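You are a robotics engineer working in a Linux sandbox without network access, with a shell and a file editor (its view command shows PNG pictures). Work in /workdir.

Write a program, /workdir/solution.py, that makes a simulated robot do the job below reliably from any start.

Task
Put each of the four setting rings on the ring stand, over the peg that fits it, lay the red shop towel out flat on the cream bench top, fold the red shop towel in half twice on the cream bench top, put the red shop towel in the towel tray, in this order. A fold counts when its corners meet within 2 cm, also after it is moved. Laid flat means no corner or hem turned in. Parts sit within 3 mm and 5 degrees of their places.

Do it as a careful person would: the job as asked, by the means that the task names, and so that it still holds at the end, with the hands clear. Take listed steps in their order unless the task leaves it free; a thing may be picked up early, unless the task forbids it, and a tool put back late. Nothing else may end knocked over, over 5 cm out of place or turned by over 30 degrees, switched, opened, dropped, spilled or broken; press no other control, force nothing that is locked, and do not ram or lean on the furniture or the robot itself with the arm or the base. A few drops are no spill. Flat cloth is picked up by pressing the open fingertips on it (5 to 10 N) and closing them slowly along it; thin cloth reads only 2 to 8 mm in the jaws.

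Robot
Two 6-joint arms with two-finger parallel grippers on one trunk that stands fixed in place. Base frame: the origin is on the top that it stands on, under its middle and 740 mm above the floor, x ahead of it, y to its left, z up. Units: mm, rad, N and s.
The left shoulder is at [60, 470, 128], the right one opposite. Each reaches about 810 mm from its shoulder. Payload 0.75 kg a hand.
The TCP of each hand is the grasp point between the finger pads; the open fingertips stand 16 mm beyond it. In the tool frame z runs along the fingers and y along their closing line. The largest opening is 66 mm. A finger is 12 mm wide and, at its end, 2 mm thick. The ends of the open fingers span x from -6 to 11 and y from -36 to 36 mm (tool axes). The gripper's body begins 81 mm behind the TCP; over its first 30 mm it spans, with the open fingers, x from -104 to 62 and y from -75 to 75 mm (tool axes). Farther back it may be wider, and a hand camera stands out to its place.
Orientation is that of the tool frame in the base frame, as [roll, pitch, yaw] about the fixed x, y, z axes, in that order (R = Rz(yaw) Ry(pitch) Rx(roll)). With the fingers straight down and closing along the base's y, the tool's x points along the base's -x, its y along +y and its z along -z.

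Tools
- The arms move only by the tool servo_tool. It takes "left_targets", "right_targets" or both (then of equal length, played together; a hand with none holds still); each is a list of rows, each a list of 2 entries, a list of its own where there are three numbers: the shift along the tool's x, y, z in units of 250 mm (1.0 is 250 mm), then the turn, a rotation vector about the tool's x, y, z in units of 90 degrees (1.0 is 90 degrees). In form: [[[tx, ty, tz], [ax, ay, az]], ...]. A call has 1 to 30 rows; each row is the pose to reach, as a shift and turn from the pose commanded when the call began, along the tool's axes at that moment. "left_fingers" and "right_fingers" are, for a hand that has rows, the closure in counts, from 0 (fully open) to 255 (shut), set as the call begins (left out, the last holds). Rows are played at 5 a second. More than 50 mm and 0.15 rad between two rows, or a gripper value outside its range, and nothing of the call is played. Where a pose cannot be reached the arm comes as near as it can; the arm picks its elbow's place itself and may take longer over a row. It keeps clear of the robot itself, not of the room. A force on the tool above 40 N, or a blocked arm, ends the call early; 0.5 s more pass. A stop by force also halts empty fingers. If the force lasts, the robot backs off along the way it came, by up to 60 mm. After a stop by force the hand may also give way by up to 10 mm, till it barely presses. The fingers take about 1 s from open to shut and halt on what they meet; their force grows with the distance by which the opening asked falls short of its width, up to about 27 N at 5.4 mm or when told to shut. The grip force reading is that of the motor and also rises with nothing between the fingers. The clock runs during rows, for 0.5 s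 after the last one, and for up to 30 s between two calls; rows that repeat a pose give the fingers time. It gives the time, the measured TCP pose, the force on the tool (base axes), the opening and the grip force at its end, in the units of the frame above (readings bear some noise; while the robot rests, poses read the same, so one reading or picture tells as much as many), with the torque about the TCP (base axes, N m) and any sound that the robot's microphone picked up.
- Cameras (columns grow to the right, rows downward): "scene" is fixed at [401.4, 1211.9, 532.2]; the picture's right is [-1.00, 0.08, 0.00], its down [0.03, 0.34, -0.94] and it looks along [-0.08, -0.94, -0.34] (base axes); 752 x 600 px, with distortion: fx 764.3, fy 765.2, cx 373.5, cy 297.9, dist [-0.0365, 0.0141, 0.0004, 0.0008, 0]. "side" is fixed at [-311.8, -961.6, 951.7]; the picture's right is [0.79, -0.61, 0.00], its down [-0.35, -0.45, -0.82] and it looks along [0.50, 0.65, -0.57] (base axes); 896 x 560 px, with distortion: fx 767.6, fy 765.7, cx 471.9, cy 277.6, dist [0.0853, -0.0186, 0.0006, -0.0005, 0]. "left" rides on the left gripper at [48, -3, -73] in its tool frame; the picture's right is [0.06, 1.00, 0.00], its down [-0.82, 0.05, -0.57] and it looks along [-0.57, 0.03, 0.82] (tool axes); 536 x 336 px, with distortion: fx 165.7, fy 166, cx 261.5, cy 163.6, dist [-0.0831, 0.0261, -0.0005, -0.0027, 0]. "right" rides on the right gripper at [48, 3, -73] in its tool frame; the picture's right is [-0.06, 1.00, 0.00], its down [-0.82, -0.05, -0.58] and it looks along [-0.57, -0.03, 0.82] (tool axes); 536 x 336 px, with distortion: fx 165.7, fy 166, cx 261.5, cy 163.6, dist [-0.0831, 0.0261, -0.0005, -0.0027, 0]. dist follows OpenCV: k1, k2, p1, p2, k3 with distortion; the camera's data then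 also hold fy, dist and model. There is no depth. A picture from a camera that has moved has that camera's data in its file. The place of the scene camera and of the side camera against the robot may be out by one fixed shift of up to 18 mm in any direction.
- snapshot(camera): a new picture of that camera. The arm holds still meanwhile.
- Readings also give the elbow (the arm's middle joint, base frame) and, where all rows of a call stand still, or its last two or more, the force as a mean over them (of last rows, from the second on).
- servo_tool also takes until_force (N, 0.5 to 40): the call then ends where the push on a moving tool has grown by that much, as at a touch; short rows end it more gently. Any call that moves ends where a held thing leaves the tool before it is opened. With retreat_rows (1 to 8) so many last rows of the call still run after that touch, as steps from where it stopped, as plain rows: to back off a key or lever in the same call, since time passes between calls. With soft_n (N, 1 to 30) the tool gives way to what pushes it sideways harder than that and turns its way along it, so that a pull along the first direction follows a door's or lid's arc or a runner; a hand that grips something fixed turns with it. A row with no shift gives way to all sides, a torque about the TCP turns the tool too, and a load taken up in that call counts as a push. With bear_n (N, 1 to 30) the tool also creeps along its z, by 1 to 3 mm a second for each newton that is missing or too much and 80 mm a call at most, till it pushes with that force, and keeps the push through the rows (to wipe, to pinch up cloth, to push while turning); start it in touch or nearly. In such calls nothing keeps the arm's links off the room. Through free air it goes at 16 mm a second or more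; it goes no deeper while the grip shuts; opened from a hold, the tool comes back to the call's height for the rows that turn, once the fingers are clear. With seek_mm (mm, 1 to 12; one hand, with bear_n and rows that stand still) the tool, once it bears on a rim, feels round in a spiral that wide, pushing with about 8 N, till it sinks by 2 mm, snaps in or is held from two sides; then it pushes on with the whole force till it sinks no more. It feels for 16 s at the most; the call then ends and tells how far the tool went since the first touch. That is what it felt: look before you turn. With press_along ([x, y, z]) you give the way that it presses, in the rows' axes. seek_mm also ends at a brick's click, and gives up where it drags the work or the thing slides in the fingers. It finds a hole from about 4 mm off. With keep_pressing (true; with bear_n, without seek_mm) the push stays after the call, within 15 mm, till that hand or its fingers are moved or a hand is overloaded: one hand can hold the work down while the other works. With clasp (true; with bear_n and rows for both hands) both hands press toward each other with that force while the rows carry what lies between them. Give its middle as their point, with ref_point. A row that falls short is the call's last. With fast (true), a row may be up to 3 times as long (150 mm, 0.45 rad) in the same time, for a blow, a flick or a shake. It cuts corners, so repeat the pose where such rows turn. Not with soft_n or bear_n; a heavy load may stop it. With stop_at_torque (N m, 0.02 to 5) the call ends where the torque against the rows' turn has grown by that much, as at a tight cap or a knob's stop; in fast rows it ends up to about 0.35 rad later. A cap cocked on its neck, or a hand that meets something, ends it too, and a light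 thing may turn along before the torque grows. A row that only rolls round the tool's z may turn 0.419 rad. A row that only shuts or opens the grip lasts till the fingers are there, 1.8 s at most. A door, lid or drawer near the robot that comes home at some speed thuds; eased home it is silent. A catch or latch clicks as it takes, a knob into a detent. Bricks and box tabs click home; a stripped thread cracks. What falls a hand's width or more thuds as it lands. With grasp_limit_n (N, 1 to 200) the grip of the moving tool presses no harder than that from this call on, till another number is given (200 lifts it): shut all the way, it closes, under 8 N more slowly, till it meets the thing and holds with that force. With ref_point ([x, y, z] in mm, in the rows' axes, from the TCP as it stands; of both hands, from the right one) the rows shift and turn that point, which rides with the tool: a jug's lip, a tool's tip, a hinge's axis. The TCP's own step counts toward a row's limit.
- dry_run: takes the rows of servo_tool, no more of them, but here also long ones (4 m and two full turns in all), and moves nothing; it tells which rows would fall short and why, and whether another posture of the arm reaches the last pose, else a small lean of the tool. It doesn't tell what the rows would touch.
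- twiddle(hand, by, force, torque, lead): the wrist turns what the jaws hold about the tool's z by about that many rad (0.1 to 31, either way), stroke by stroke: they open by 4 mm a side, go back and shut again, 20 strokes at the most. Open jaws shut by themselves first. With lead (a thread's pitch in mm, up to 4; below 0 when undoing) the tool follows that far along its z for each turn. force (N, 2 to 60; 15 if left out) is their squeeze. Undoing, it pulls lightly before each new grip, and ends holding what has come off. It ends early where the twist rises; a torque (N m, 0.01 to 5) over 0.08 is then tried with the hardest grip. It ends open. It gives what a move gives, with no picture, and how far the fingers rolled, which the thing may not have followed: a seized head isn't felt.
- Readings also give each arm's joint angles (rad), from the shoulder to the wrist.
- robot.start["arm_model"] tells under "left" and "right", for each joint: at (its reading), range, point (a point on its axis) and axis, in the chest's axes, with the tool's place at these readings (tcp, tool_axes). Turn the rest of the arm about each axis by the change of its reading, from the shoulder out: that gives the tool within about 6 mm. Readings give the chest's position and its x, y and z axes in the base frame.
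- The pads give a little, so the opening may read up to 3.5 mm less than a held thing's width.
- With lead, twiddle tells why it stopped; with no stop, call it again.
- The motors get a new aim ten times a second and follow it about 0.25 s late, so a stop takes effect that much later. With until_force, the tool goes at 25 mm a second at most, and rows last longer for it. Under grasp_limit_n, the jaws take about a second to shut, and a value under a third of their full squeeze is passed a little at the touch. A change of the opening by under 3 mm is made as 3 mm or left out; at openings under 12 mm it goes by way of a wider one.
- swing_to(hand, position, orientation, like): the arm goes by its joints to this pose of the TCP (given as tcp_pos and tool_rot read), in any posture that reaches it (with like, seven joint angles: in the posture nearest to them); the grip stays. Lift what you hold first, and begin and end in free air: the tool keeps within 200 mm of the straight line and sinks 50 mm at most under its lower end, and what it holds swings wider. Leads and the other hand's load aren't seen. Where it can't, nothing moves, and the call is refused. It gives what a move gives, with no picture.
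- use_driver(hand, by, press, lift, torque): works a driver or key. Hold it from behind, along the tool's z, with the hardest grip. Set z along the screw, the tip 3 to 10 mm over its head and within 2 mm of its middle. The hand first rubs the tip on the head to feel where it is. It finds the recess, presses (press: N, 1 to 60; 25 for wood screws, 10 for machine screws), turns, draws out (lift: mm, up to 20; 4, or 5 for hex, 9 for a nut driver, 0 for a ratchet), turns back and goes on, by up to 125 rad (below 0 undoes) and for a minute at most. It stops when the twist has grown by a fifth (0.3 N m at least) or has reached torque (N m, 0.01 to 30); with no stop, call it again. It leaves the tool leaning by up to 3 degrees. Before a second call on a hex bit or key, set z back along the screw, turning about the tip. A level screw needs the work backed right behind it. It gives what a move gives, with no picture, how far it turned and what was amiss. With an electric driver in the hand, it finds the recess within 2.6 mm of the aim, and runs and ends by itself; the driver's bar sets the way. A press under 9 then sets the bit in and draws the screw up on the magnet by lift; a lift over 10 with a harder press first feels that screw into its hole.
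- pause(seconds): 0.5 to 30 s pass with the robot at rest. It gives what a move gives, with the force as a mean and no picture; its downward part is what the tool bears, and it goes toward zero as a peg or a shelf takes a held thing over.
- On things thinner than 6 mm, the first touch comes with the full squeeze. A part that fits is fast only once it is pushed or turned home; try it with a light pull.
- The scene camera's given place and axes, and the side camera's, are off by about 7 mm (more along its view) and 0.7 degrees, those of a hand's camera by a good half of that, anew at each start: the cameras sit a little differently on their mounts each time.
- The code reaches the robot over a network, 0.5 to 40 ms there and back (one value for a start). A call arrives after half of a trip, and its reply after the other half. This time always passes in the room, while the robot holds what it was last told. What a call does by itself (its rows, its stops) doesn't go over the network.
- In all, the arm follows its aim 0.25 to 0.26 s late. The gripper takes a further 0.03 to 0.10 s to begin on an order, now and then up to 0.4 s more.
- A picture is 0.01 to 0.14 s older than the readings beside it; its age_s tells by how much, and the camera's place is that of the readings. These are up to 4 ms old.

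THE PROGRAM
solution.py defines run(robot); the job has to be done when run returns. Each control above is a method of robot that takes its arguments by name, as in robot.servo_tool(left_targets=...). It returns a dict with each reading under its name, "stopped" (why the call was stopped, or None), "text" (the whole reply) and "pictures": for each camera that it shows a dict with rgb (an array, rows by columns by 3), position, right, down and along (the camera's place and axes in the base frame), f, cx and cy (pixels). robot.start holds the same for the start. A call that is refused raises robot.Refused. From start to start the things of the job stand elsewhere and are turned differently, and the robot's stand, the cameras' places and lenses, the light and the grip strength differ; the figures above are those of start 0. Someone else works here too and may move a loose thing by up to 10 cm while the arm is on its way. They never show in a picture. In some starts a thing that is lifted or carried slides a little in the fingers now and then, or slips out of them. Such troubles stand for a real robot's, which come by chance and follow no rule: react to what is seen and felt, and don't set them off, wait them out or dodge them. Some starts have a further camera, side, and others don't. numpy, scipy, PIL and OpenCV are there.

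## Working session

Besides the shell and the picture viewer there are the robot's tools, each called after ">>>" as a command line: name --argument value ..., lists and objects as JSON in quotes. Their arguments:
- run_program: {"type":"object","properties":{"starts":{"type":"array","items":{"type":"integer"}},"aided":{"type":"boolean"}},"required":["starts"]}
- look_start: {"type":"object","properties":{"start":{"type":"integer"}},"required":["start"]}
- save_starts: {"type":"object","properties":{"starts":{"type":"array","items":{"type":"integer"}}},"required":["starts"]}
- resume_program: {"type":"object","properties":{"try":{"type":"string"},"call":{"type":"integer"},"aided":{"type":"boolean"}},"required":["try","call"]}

Start 0 reads:
time: 0.0
left_tcp_pos: [338.0, 247.4, 230.1]
left_tool_rot: [3.133, -0.009, 3.14]
left_contact_force: [1.7, -0.4, 0.4]
left_ft_torque: [0.0, 0.04, 0.0]
left_gripper_width: 66.0
left_finger_force: 0.1
left_joint angles: [0.675, -0.003, 0.0, 1.569, 0.0, 1.59, 0.674]
left_elbow: [105.8, 433.0, 428.1]
right_tcp_pos: [376.8, -649.9, 223.8]
right_tool_rot: [3.126, -0.035, -3.14]
right_contact_force: [-0.1, 0.9, -0.8]
right_ft_torque: [-0.04, -0.03, 0.02]
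right_gripper_width: 66.0
right_finger_force: 0.1
right_joint angles: [-0.515, 0.042, 0.0, 1.536, -0.003, 1.602, -0.517]
right_elbow: [123.0, -505.9, 425.1]
chest position: [0.1, 0.1, 128.2]
chest axes: [[1.0, -0.0004, 0.0], [0.0004, 1.0, 0.0], [0.0, 0.0, 1.0]]
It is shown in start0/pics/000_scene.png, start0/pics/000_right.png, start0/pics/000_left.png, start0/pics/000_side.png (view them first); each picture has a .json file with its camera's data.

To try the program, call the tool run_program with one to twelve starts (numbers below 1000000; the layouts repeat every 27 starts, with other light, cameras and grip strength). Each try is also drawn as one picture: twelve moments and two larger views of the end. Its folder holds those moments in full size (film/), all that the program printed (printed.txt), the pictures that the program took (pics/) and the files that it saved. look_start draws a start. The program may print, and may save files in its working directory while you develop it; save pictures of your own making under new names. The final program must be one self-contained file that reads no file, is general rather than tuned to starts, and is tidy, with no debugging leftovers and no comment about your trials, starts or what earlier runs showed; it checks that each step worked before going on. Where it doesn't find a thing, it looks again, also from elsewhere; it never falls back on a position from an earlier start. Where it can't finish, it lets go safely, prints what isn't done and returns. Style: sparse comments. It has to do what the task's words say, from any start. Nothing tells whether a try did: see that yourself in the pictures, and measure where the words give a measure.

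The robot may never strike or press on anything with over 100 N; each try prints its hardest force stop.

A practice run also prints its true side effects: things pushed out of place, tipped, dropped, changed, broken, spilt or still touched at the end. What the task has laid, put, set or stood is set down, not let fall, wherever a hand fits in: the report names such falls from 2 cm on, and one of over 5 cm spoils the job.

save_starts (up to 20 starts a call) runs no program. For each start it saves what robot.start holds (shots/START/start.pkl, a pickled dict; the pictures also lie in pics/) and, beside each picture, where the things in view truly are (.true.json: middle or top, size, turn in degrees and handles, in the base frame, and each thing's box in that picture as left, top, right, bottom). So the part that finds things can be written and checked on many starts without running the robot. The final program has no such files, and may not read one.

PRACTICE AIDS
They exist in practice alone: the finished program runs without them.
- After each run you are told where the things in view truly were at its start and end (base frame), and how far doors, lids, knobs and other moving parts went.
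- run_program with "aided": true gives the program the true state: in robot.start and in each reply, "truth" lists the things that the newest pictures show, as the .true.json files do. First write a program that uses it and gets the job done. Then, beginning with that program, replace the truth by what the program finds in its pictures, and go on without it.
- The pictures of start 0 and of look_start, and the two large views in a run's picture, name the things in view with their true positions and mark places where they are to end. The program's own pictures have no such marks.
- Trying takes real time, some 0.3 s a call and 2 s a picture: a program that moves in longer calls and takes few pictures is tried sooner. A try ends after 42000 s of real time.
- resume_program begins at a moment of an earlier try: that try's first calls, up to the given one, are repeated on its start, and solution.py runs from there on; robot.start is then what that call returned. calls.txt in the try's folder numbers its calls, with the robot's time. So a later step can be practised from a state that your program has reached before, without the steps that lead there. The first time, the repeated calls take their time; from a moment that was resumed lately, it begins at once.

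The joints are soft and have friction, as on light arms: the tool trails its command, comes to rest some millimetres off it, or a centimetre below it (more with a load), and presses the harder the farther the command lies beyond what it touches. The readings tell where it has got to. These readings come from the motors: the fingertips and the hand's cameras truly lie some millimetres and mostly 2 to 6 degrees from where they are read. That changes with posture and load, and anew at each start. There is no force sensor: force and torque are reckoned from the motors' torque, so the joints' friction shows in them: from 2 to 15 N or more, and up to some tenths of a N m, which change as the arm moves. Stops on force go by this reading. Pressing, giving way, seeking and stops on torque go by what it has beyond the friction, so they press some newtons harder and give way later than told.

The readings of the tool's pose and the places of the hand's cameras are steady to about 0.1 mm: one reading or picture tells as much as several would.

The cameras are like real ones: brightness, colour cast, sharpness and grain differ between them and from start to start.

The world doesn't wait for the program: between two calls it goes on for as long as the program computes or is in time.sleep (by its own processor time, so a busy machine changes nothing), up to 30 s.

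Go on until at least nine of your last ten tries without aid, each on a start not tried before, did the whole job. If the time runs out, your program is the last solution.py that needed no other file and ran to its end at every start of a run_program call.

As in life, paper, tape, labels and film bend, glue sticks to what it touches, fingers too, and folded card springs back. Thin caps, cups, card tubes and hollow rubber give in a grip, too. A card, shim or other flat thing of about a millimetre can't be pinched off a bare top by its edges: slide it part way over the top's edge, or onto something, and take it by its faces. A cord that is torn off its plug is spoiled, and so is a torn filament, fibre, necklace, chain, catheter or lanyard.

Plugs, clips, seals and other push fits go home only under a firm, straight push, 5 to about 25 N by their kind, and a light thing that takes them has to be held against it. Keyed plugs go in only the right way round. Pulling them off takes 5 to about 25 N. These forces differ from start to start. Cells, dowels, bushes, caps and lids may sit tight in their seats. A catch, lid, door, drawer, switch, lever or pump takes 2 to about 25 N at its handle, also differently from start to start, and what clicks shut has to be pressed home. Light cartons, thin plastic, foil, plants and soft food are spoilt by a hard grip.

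```bash
cd /workdir; ls -laR . | head -50; cat start0/pics/*.json; nproc; free -g; python3 -c "import numpy, scipy, cv2, PIL; print(numpy.__version__, scipy.__version__, cv2.__version__, PIL.__version__)"; python3 --version; pip list 2>/dev/null
```

```text
.:
total 16
drwxr-xr-x  4 agent agent 4096 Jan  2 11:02 .
drwxr-xr-x 22 root  root  4096 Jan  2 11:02 ..
drwxr-xr-x  2 agent agent 4096 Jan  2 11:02 pics
drwxr-xr-x  3 agent agent 4096 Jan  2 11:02 start0

./pics:
total 8
drwxr-xr-x 2 agent agent 4096 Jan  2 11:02 .
drwxr-xr-x 4 agent agent 4096 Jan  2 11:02 ..

./start0:
total 12
drwxr-xr-x 3 agent agent 4096 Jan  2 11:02 .
drwxr-xr-x 4 agent agent 4096 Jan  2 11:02 ..
drwxr-xr-x 2 agent agent 4096 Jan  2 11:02 pics

./start0/pics:
total 1528
drwxr-xr-x 2 agent agent   4096 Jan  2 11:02 .
drwxr-xr-x 3 agent agent   4096 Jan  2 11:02 ..
-rw-r--r-- 1 agent agent    272 Jan  1  1970 000_left.json
-rw-r--r-- 1 agent agent 213603 Jan  1  1970 000_left.png
-rw-r--r-- 1 agent agent    276 Jan  1  1970 000_right.json
-rw-r--r-- 1 agent agent 190489 Jan  1  1970 000_right.png
-rw-r--r-- 1 agent agent    274 Jan  1  1970 000_scene.json
-rw-r--r-- 1 agent agent 584140 Jan  1  1970 000_scene.png
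-rw-r--r-- 1 agent agent    275 Jan  1  1970 000_side.json
-rw-r--r-- 1 agent agent 542101 Jan  1  1970 000_side.png
{"position": [290.4, 245.0, 303.6], "right": [-0.0576, 0.9983, 0.0084], "down": [0.82, 0.0425, 0.5707], "along": [0.5694, 0.0398, -0.8211], "f": 165.7, "cx": 261.5, "cy": 163.6, "fy": 166.0, "dist": [-0.0831, 0.0261, -0.0005, -0.0027, 0], "model": "radial", "age_s": 0.12}{"position": [330.8, -647.6, 299.4], "right": [0.0604, 0.998, 0.0143], "down": [0.8341, -0.0583, 0.5485], "along": [0.5483, -0.0212, -0.8361], "f": 165.7, "cx": 261.5, "cy": 163.6, "fy": 166.0, "dist": [-0.0831, 0.0261, -0.0005, -0.0027, 0], "model": "radial", "age_s": 0.103}{"position": [401.4, 1211.9, 532.2], "right": [-0.9967, 0.0814, 0.0], "down": [0.0279, 0.3422, -0.9392], "along": [-0.0764, -0.9361, -0.3434], "f": 764.3, "cx": 373.5, "cy": 297.9, "fy": 765.2, "dist": [-0.0365, 0.0141, 0.0004, 0.0008, 0], "model": "radial", "age_s": 0.102}{"position": [-311.8, -961.6, 951.7], "right": [0.7889, -0.6145, 0.0], "down": [-0.3504, -0.4499, -0.8214], "along": [0.5048, 0.648, -0.5703], "f": 767.6, "cx": 471.9, "cy": 277.6, "fy": 765.7, "dist": [0.0853, -0.0186, 0.0006, -0.0005, 0], "model": "radial", "age_s": 0.121}2
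               total        used        free      shared  buff/cache   available
Mem:               3           0           3           0           0           3
Swap:              0           0           0
2.3.5 1.16.1 4.12.0 12.3.0
Python 3.13.15
```

View /workdir/start0/pics/000_scene.png

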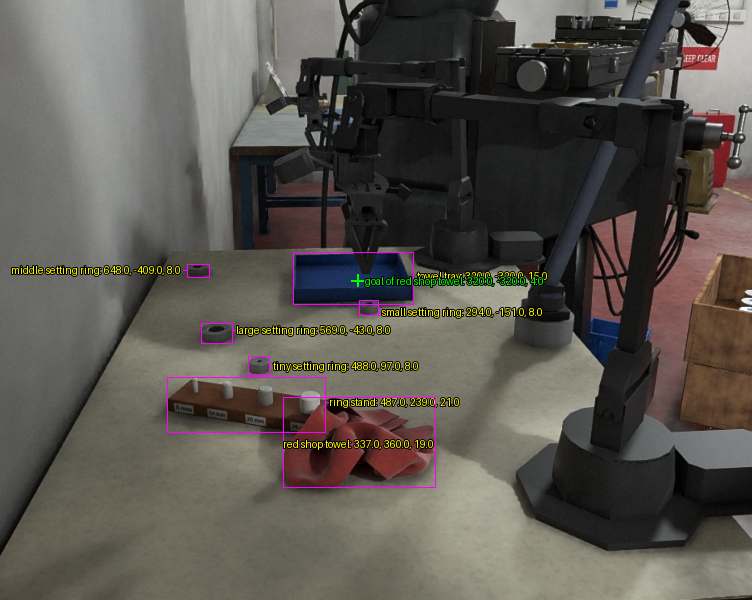

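View /workdir/start0/pics/000_side.png

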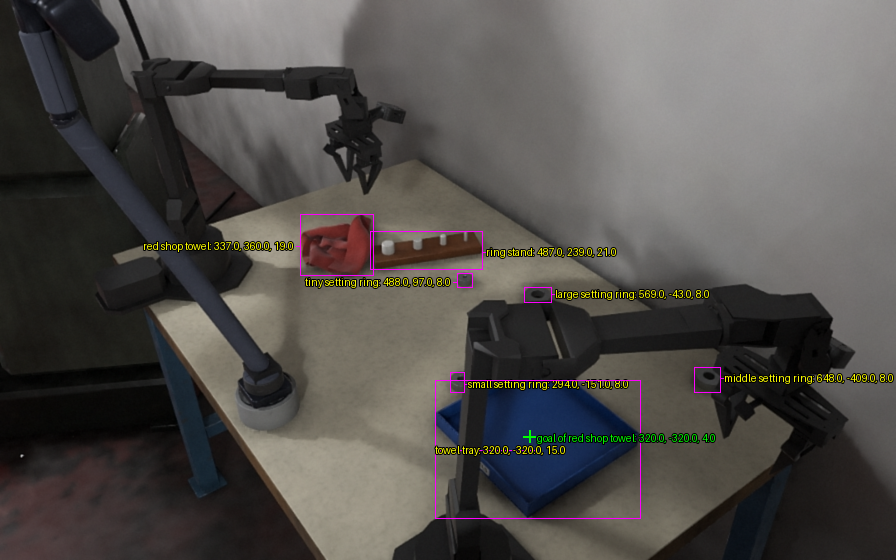

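View /workdir/start0/pics/000_left.png

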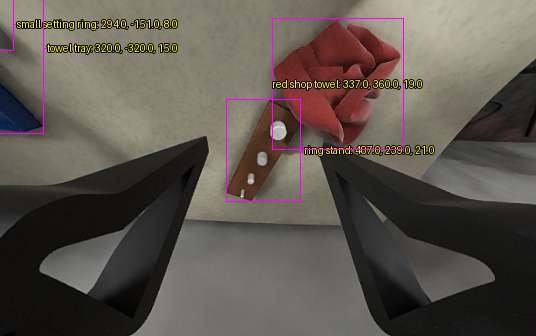

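View /workdir/start0/pics/000_right.png

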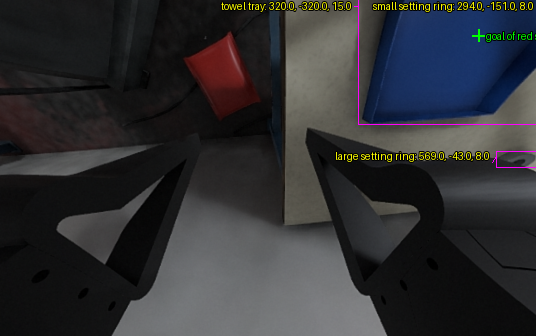

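>>> save_starts --starts '[0,1,2,3,4,5,6,7,8,9,10,11,12,13,14,15,16,17,18,19]'

```text
shots/0: start.pkl, pics/000_scene.true.json, pics/000_right.true.json, pics/000_left.true.json, pics/000_side.true.json
shots/1: start.pkl, pics/000_scene.true.json, pics/000_right.true.json, pics/000_left.true.json, pics/000_side.true.json
shots/2: start.pkl, pics/000_scene.true.json, pics/000_right.true.json, pics/000_left.true.json, pics/000_side.true.json
shots/3: start.pkl, pics/000_scene.true.json, pics/000_right.true.json, pics/000_left.true.json, pics/000_side.true.json
shots/4: start.pkl, pics/000_scene.true.json, pics/000_right.true.json, pics/000_left.true.json, pics/000_side.true.json
shots/5: start.pkl, pics/000_scene.true.json, pics/000_right.true.json, pics/000_left.true.json, pics/000_side.true.json
shots/6: start.pkl, pics/000_scene.true.json, pics/000_right.true.json, pics/000_left.true.json, pics/000_side.true.json
shots/7: start.pkl, pics/000_scene.true.json, pics/000_right.true.json, pics/000_left.true.json, pics/000_side.true.json
shots/8: start.pkl, pics/000_scene.true.json, pics/000_right.true.json, pics/000_left.true.json, pics/000_side.true.json
shots/9: start.pkl, pics/000_scene.true.json, pics/000_right.true.json, pics/000_left.true.json, pics/000_side.true.json
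shots/10: start.pkl, pics/000_scene.true.json, pics/000_right.true.json, pics/000_left.true.json, pics/000_side.true.json
shots/11: start.pkl, pics/000_scene.true.json, pics/000_right.true.json, pics/000_left.true.json, pics/000_side.true.json
shots/12: start.pkl, pics/000_scene.true.json, pics/000_right.true.json, pics/000_left.true.json, pics/000_side.true.json
shots/13: start.pkl, pics/000_scene.true.json, pics/000_right.true.json, pics/000_left.true.json, pics/000_side.true.json
shots/14: start.pkl, pics/000_scene.true.json, pics/000_right.true.json, pics/000_left.true.json, pics/000_side.true.json
shots/15: start.pkl, pics/000_scene.true.json, pics/000_right.true.json, pics/000_left.true.json, pics/000_side.true.json
shots/16: start.pkl, pics/000_scene.true.json, pics/000_right.true.json, pics/000_left.true.json, pics/000_side.true.json
shots/17: start.pkl, pics/000_scene.true.json, pics/000_right.true.json, pics/000_left.true.json, pics/000_side.true.json
shots/18: start.pkl, pics/000_scene.true.json, pics/000_right.true.json, pics/000_left.true.json, pics/000_side.true.json
shots/19: start.pkl, pics/000_scene.true.json, pics/000_right.true.json, pics/000_left.true.json, pics/000_side.true.json
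```

>>> save_starts --starts '[20,21,22,23,24,25,26,27,28,29,30,31,32,33,34,35,36,37,38,39]'

```text
shots/20: start.pkl, pics/000_scene.true.json, pics/000_right.true.json, pics/000_left.true.json, pics/000_side.true.json
shots/21: start.pkl, pics/000_scene.true.json, pics/000_right.true.json, pics/000_left.true.json, pics/000_side.true.json
shots/22: start.pkl, pics/000_scene.true.json, pics/000_right.true.json, pics/000_left.true.json, pics/000_side.true.json
shots/23: start.pkl, pics/000_scene.true.json, pics/000_right.true.json, pics/000_left.true.json, pics/000_side.true.json
shots/24: start.pkl, pics/000_scene.true.json, pics/000_right.true.json, pics/000_left.true.json, pics/000_side.true.json
shots/25: start.pkl, pics/000_scene.true.json, pics/000_right.true.json, pics/000_left.true.json, pics/000_side.true.json
shots/26: start.pkl, pics/000_scene.true.json, pics/000_right.true.json, pics/000_left.true.json, pics/000_side.true.json
shots/27: start.pkl, pics/000_scene.true.json, pics/000_right.true.json, pics/000_left.true.json, pics/000_side.true.json
shots/28: start.pkl, pics/000_scene.true.json, pics/000_right.true.json, pics/000_left.true.json, pics/000_side.true.json
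shots/29: start.pkl, pics/000_scene.true.json, pics/000_right.true.json, pics/000_left.true.json, pics/000_side.true.json
shots/30: start.pkl, pics/000_scene.true.json, pics/000_right.true.json, pics/000_left.true.json, pics/000_side.true.json
shots/31: start.pkl, pics/000_scene.true.json, pics/000_right.true.json, pics/000_left.true.json, pics/000_side.true.json
shots/32: start.pkl, pics/000_scene.true.json, pics/000_right.true.json, pics/000_left.true.json, pics/000_side.true.json
shots/33: start.pkl, pics/000_scene.true.json, pics/000_right.true.json, pics/000_left.true.json, pics/000_side.true.json
shots/34: start.pkl, pics/000_scene.true.json, pics/000_right.true.json, pics/000_left.true.json, pics/000_side.true.json
shots/35: start.pkl, pics/000_scene.true.json, pics/000_right.true.json, pics/000_left.true.json, pics/000_side.true.json
shots/36: start.pkl, pics/000_scene.true.json, pics/000_right.true.json, pics/000_left.true.json, pics/000_side.true.json
shots/37: start.pkl, pics/000_scene.true.json, pics/000_right.true.json, pics/000_left.true.json, pics/000_side.true.json
shots/38: start.pkl, pics/000_scene.true.json, pics/000_right.true.json, pics/000_left.true.json, pics/000_side.true.json
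shots/39: start.pkl, pics/000_scene.true.json, pics/000_right.true.json, pics/000_left.true.json, pics/000_side.true.json
```

```bash
cd /workdir; mkdir -p dev; cat > dev/layouts.py <<'E'
import pickle, json, glob
for s in range(40):
    d=pickle.load(open(f'shots/{s}/start.pkl','rb'))
    T={}
    for f in glob.glob(f'shots/{s}/pics/*.true.json'):
        for t in json.load(open(f))['things']:
            T[t['name']+('_top' if 'top' in t else '')]=t
    def c(n): 
        t=T.get(n)
        if t is None: return '-'
        p=t.get('centre',t.get('top'))
        return '(%d,%d)'%(p[0],p[1])+(('y%d'%t['yaw']) if 'ring stand' in n or 'tray' in n or 'bench' in n else '')+(str([int(x) for x in t['size']]) if 'ring stand' in n or 'tray' in n or 'bench' in n else ('d%d'%t['size'][0] if 'size' in t else ''))
    print(s,list(d['pictures']),[int(x) for x in d['pictures']['scene']['position']],'st',c('ring stand'),*[c(n+' setting ring') for n in ('tiny','small','middle','large')],'tw',c('red shop towel'),T['red shop towel']['lies_open'],T['red shop towel']['top_z'],'tray',c('towel tray'),c('cream bench top_top'), [n for n in T if not any(k in n for k in ('ring','towel','bench'))])
E
python3 dev/layouts.py
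```

```text
0 ['scene', 'right', 'left', 'side'] [401, 1211, 532] st (487,239)y158[240, 68, 42] (488,97)d32 (294,-151)d38 (648,-409)d46 (569,-43)d54 tw (337,360) 0.25 79.0 tray (320,-320)y-90[235, 235, 30] (335,30)y-90[1230, 790] []
1 ['scene', 'right', 'left', 'side'] [73, 859, 469] st (521,296)y118[240, 68, 42] (547,-1)d32 (665,-152)d38 (455,-119)d46 (490,90)d54 tw (338,380) 0.24 76.0 tray (320,-320)y-90[235, 235, 30] (335,30)y-90[1230, 790] []
2 ['scene', 'right', 'left', 'side'] [504, 1318, 382] st (343,215)y80[240, 68, 42] (316,-70)d32 (495,-452)d38 (520,-140)d46 (466,15)d54 tw (325,430) 0.29 59.0 tray (270,-270)y-90[235, 235, 30] (285,80)y-90[1230, 790] []
3 ['scene', 'right', 'left', 'side'] [599, 851, 523] st (570,260)y19[240, 68, 42] (351,41)d32 (543,-434)d38 (579,-7)d46 (450,118)d54 tw (306,360) 0.26 59.0 tray (320,-320)y-90[235, 235, 30] (335,30)y-90[1230, 790] []
4 ['scene', 'right', 'left', 'side'] [461, 889, 524] st (560,264)y-152[240, 68, 42] (477,-7)d32 (543,-361)d38 (651,-282)d46 (498,-98)d54 tw (349,376) 0.27 66.0 tray (320,-320)y-90[235, 235, 30] (335,30)y-90[1230, 790] []
5 ['scene', 'right', 'left', 'side'] [529, 924, 428] st (425,207)y-159[240, 68, 42] (403,1)d32 (614,-466)d38 (622,-362)d46 (412,-120)d54 tw (343,358) 0.3 58.0 tray (320,-320)y-90[235, 235, 30] (335,30)y-90[1230, 790] []
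6 ['scene', 'right', 'left', 'side'] [544, 904, 410] st (407,264)y170[240, 68, 42] (563,35)d32 (543,-308)d38 (477,-393)d46 (412,128)d54 tw (273,484) 0.25 55.0 tray (270,-270)y-90[235, 235, 30] (285,80)y-90[1230, 790] []
7 ['scene', 'right', 'left', 'side'] [-385, 495, 537] st (527,318)y86[240, 68, 42] (417,4)d32 (631,-111)d38 (618,-465)d46 (552,-157)d54 tw (273,329) 0.22 68.0 tray (320,-320)y-90[235, 235, 30] (335,30)y-90[1230, 790] []
8 ['scene', 'right', 'left', 'side'] [147, 927, 339] st (382,253)y-151[240, 68, 42] (386,92)d32 (516,-115)d38 (606,-106)d46 (476,-310)d54 tw (272,496) 0.23 75.0 tray (270,-270)y-90[235, 235, 30] (285,80)y-90[1230, 790] []
9 ['scene', 'right', 'left', 'side'] [390, 845, 395] st (608,155)y114[240, 68, 42] (588,-255)d32 (675,-354)d38 (523,-487)d46 (344,-44)d54 tw (306,323) 0.25 54.0 tray (320,-420)y-90[235, 235, 30] (335,-70)y-90[1230, 790] []
10 ['scene', 'right', 'left', 'side'] [105, 893, 385] st (523,306)y7[240, 68, 42] (628,-235)d32 (564,-315)d38 (498,-215)d46 (581,-113)d54 tw (303,429) 0.22 80.0 tray (320,-320)y-90[235, 235, 30] (335,30)y-90[1230, 790] []
11 ['scene', 'right', 'left', 'side'] [396, 914, 468] st (435,294)y91[240, 68, 42] (529,-393)d32 (442,-352)d38 (365,-67)d46 (597,82)d54 tw (303,444) 0.28 55.0 tray - (285,80)y-90[1230, 790] []
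12 ['scene', 'right', 'left', 'side'] [555, 924, 373] st (356,209)y67[240, 68, 42] (425,-413)d32 (492,-37)d38 (448,-207)d46 (394,-54)d54 tw (308,477) 0.26 56.0 tray (270,-270)y-90[235, 235, 30] (285,80)y-90[1230, 790] []
13 ['scene', 'right', 'left', 'side'] [-71, 819, 399] st (579,304)y-146[240, 68, 42] (404,-546)d32 (540,-369)d38 (526,-223)d46 (652,-296)d54 tw (265,337) 0.24 52.0 tray (320,-320)y-90[235, 235, 30] (335,30)y-90[1230, 790] []
14 ['scene', 'right', 'left', 'side'] [-514, 757, 717] st (573,317)y-172[240, 68, 42] (362,-146)d32 (640,-104)d38 (424,-32)d46 (457,54)d54 tw (324,411) 0.25 62.0 tray (320,-320)y-90[235, 235, 30] (335,30)y-90[1230, 790] []
15 ['scene', 'right', 'left', 'side'] [470, -880, 341] st (294,37)y118[240, 68, 42] (432,148)d32 (487,-57)d38 (557,-210)d46 (508,-344)d54 tw (280,382) 0.27 62.0 tray (320,-320)y-90[235, 235, 30] (335,30)y-90[1230, 790] []
16 ['scene', 'right', 'left', 'side'] [607, 877, 508] st (538,333)y70[240, 68, 42] (508,-317)d32 (585,-272)d38 (445,-54)d46 (519,147)d54 tw (343,358) 0.3 58.0 tray (320,-320)y-90[235, 235, 30] (335,30)y-90[1230, 790] []
17 ['scene', 'right', 'left', 'side'] [521, 882, 507] st (483,320)y65[240, 68, 42] (462,51)d32 (549,-250)d38 (446,-177)d46 (526,-44)d54 tw (286,497) 0.23 58.0 tray (270,-270)y-90[235, 235, 30] (285,80)y-90[1230, 790] []
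18 ['scene', 'right', 'left', 'side'] [496, 1279, 550] st (573,352)y25[240, 68, 42] (565,-458)d32 (625,-298)d38 (292,-130)d46 (575,195)d54 tw (279,414) 0.22 60.0 tray (320,-320)y-90[235, 235, 30] (335,30)y-90[1230, 790] []
19 ['scene', 'right', 'left', 'side'] [24, -1019, 456] st (371,213)y6[240, 68, 42] (543,116)d32 (431,-515)d38 (575,-254)d46 (575,-30)d54 tw (353,409) 0.24 63.0 tray (320,-320)y-90[235, 235, 30] (335,30)y-90[1230, 790] []
20 ['scene', 'right', 'left', 'side'] [322, 885, 454] st (503,234)y-163[240, 68, 42] (499,-49)d32 (593,-524)d38 (654,-288)d46 (409,-54)d54 tw (304,338) 0.23 79.0 tray (320,-320)y-90[235, 235, 30] (335,30)y-90[1230, 790] []
21 ['scene', 'right', 'left', 'side'] [385, 922, 399] st (521,284)y-60[240, 68, 42] (607,20)d32 (561,-173)d38 (539,-287)d46 (554,-81)d54 tw (285,348) 0.26 57.0 tray (320,-320)y-90[235, 235, 30] (335,30)y-90[1230, 790] []
22 ['scene', 'right', 'left', 'side'] [97, 899, 408] st (526,300)y-2[240, 68, 42] (491,-150)d32 (490,10)d38 (600,-405)d46 (342,-21)d54 tw (278,352) 0.22 82.0 tray (320,-320)y-90[235, 235, 30] (335,30)y-90[1230, 790] []
23 ['scene', 'right', 'left', 'side'] [296, 1267, 653] st (454,226)y-171[240, 68, 42] (264,53)d32 (599,-303)d38 (489,-220)d46 (391,38)d54 tw (265,500) 0.25 59.0 tray (270,-270)y-90[235, 235, 30] (285,80)y-90[1230, 790] []
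24 ['scene', 'right', 'left', 'side'] [539, 906, 436] st (471,246)y10[240, 68, 42] (418,-155)d32 (656,-105)d38 (534,-290)d46 (422,46)d54 tw (343,358) 0.3 58.0 tray (320,-320)y-90[235, 235, 30] (335,30)y-90[1230, 790] []
25 ['scene', 'right', 'left', 'side'] [174, 938, 377] st (499,320)y-83[240, 68, 42] (320,-76)d32 (502,-263)d38 (491,-403)d46 (380,221)d54 tw (284,367) 0.24 59.0 tray (270,-270)y-90[235, 235, 30] (285,80)y-90[1230, 790] []
26 ['scene', 'right', 'left', 'side'] [136, -1000, 543] st (570,399)y36[240, 68, 42] (561,61)d32 (404,-104)d38 (464,-535)d46 (556,-377)d54 tw (319,295) 0.27 61.0 tray (320,-320)y-90[235, 235, 30] (335,30)y-90[1230, 790] []
27 ['scene', 'right', 'left', 'side'] [572, 1149, 677] st (487,239)y158[240, 68, 42] (488,97)d32 (294,-151)d38 (648,-409)d46 (569,-43)d54 tw (337,360) 0.25 79.0 tray (320,-320)y-90[235, 235, 30] (335,30)y-90[1230, 790] []
28 ['scene', 'right', 'left', 'side'] [270, 879, 547] st (521,296)y118[240, 68, 42] (547,-1)d32 (665,-152)d38 (455,-119)d46 (490,90)d54 tw (338,380) 0.24 76.0 tray (320,-320)y-90[235, 235, 30] (335,30)y-90[1230, 790] []
29 ['scene', 'right', 'left', 'side'] [232, -1055, 362] st (343,215)y80[240, 68, 42] (316,-70)d32 (495,-452)d38 (520,-140)d46 (466,15)d54 tw (325,430) 0.29 59.0 tray (270,-270)y-90[235, 235, 30] (285,80)y-90[1230, 790] []
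30 ['scene', 'right', 'left', 'side'] [534, 873, 390] st (570,260)y19[240, 68, 42] (351,41)d32 (543,-434)d38 (579,-7)d46 (450,118)d54 tw (306,360) 0.26 59.0 tray (320,-320)y-90[235, 235, 30] (335,30)y-90[1230, 790] []
31 ['scene', 'right', 'left', 'side'] [575, 873, 372] st (560,264)y-152[240, 68, 42] (477,-7)d32 (543,-361)d38 (651,-282)d46 (498,-98)d54 tw (349,376) 0.27 66.0 tray (320,-320)y-90[235, 235, 30] (335,30)y-90[1230, 790] []
32 ['scene', 'right', 'left', 'side'] [574, 869, 421] st (425,207)y-159[240, 68, 42] (403,1)d32 (614,-466)d38 (622,-362)d46 (412,-120)d54 tw (343,358) 0.3 58.0 tray (320,-320)y-90[235, 235, 30] (335,30)y-90[1230, 790] []
33 ['scene', 'right', 'left', 'side'] [224, 939, 368] st (407,264)y170[240, 68, 42] (563,35)d32 (543,-308)d38 (477,-393)d46 (412,128)d54 tw (273,484) 0.25 55.0 tray (270,-270)y-90[235, 235, 30] (285,80)y-90[1230, 790] []
34 ['scene', 'right', 'left', 'side'] [345, 1220, 555] st (527,318)y86[240, 68, 42] (417,4)d32 (631,-111)d38 (618,-465)d46 (552,-157)d54 tw (273,329) 0.22 68.0 tray (320,-320)y-90[235, 235, 30] (335,30)y-90[1230, 790] []
35 ['scene', 'right', 'left', 'side'] [393, 1306, 539] st (382,253)y-151[240, 68, 42] (386,92)d32 (516,-115)d38 (606,-106)d46 (476,-310)d54 tw (272,496) 0.23 75.0 tray (270,-270)y-90[235, 235, 30] (285,80)y-90[1230, 790] []
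36 ['scene', 'right', 'left', 'side'] [-25, 756, 400] st (608,155)y114[240, 68, 42] (588,-255)d32 (675,-354)d38 (523,-487)d46 (344,-44)d54 tw (306,323) 0.25 54.0 tray (320,-420)y-90[235, 235, 30] (335,-70)y-90[1230, 790] []
37 ['scene', 'right', 'left', 'side'] [481, 855, 485] st (523,306)y7[240, 68, 42] (628,-235)d32 (564,-315)d38 (498,-215)d46 (581,-113)d54 tw (303,429) 0.22 80.0 tray (320,-320)y-90[235, 235, 30] (335,30)y-90[1230, 790] []
38 ['scene', 'right', 'left', 'side'] [484, 971, 372] st (435,294)y91[240, 68, 42] (529,-393)d32 (442,-352)d38 (365,-67)d46 (598,82)d54 tw (303,444) 0.28 55.0 tray (270,-270)y-90[235, 235, 30] (285,80)y-90[1230, 790] []
39 ['scene', 'right', 'left', 'side'] [398, 1287, 521] st (356,209)y67[240, 68, 42] (425,-413)d32 (492,-37)d38 (448,-207)d46 (394,-54)d54 tw (308,477) 0.26 56.0 tray (270,-270)y-90[235, 235, 30] (285,80)y-90[1230, 790] []
```

```bash
cd /workdir; cat > dev/mont.py <<'E'
import sys, cv2, numpy as np
def mont(files, out, cols, w=None):
    ims=[cv2.imread(f) if isinstance(f,str) else f for f in files]
    ims=[i for i in ims if i is not None]
    if w is None: w=ims[0].shape[1]
    h=int(w*ims[0].shape[0]/ims[0].shape[1])
    ims=[cv2.resize(i,(w,h),interpolation=cv2.INTER_AREA if i.shape[1]>w else cv2.INTER_CUBIC) for i in ims]
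    while len(ims)%cols: ims.append(np.zeros_like(ims[0]))
    cv2.imwrite(out,np.vstack([np.hstack(ims[i:i+cols]) for i in range(0,len(ims),cols)]))
if __name__=='__main__':
    mont(sys.argv[4:],sys.argv[1],int(sys.argv[2]),int(sys.argv[3]))
E
python3 dev/mont.py /tmp/m1.png 4 480 $(for i in $(seq 0 11); do echo shots/$i/pics/000_scene.png; done)
python3 dev/mont.py /tmp/m2.png 4 480 $(for i in $(seq 12 27); do echo shots/$i/pics/000_scene.png; done)
```

```text
(no output)
```

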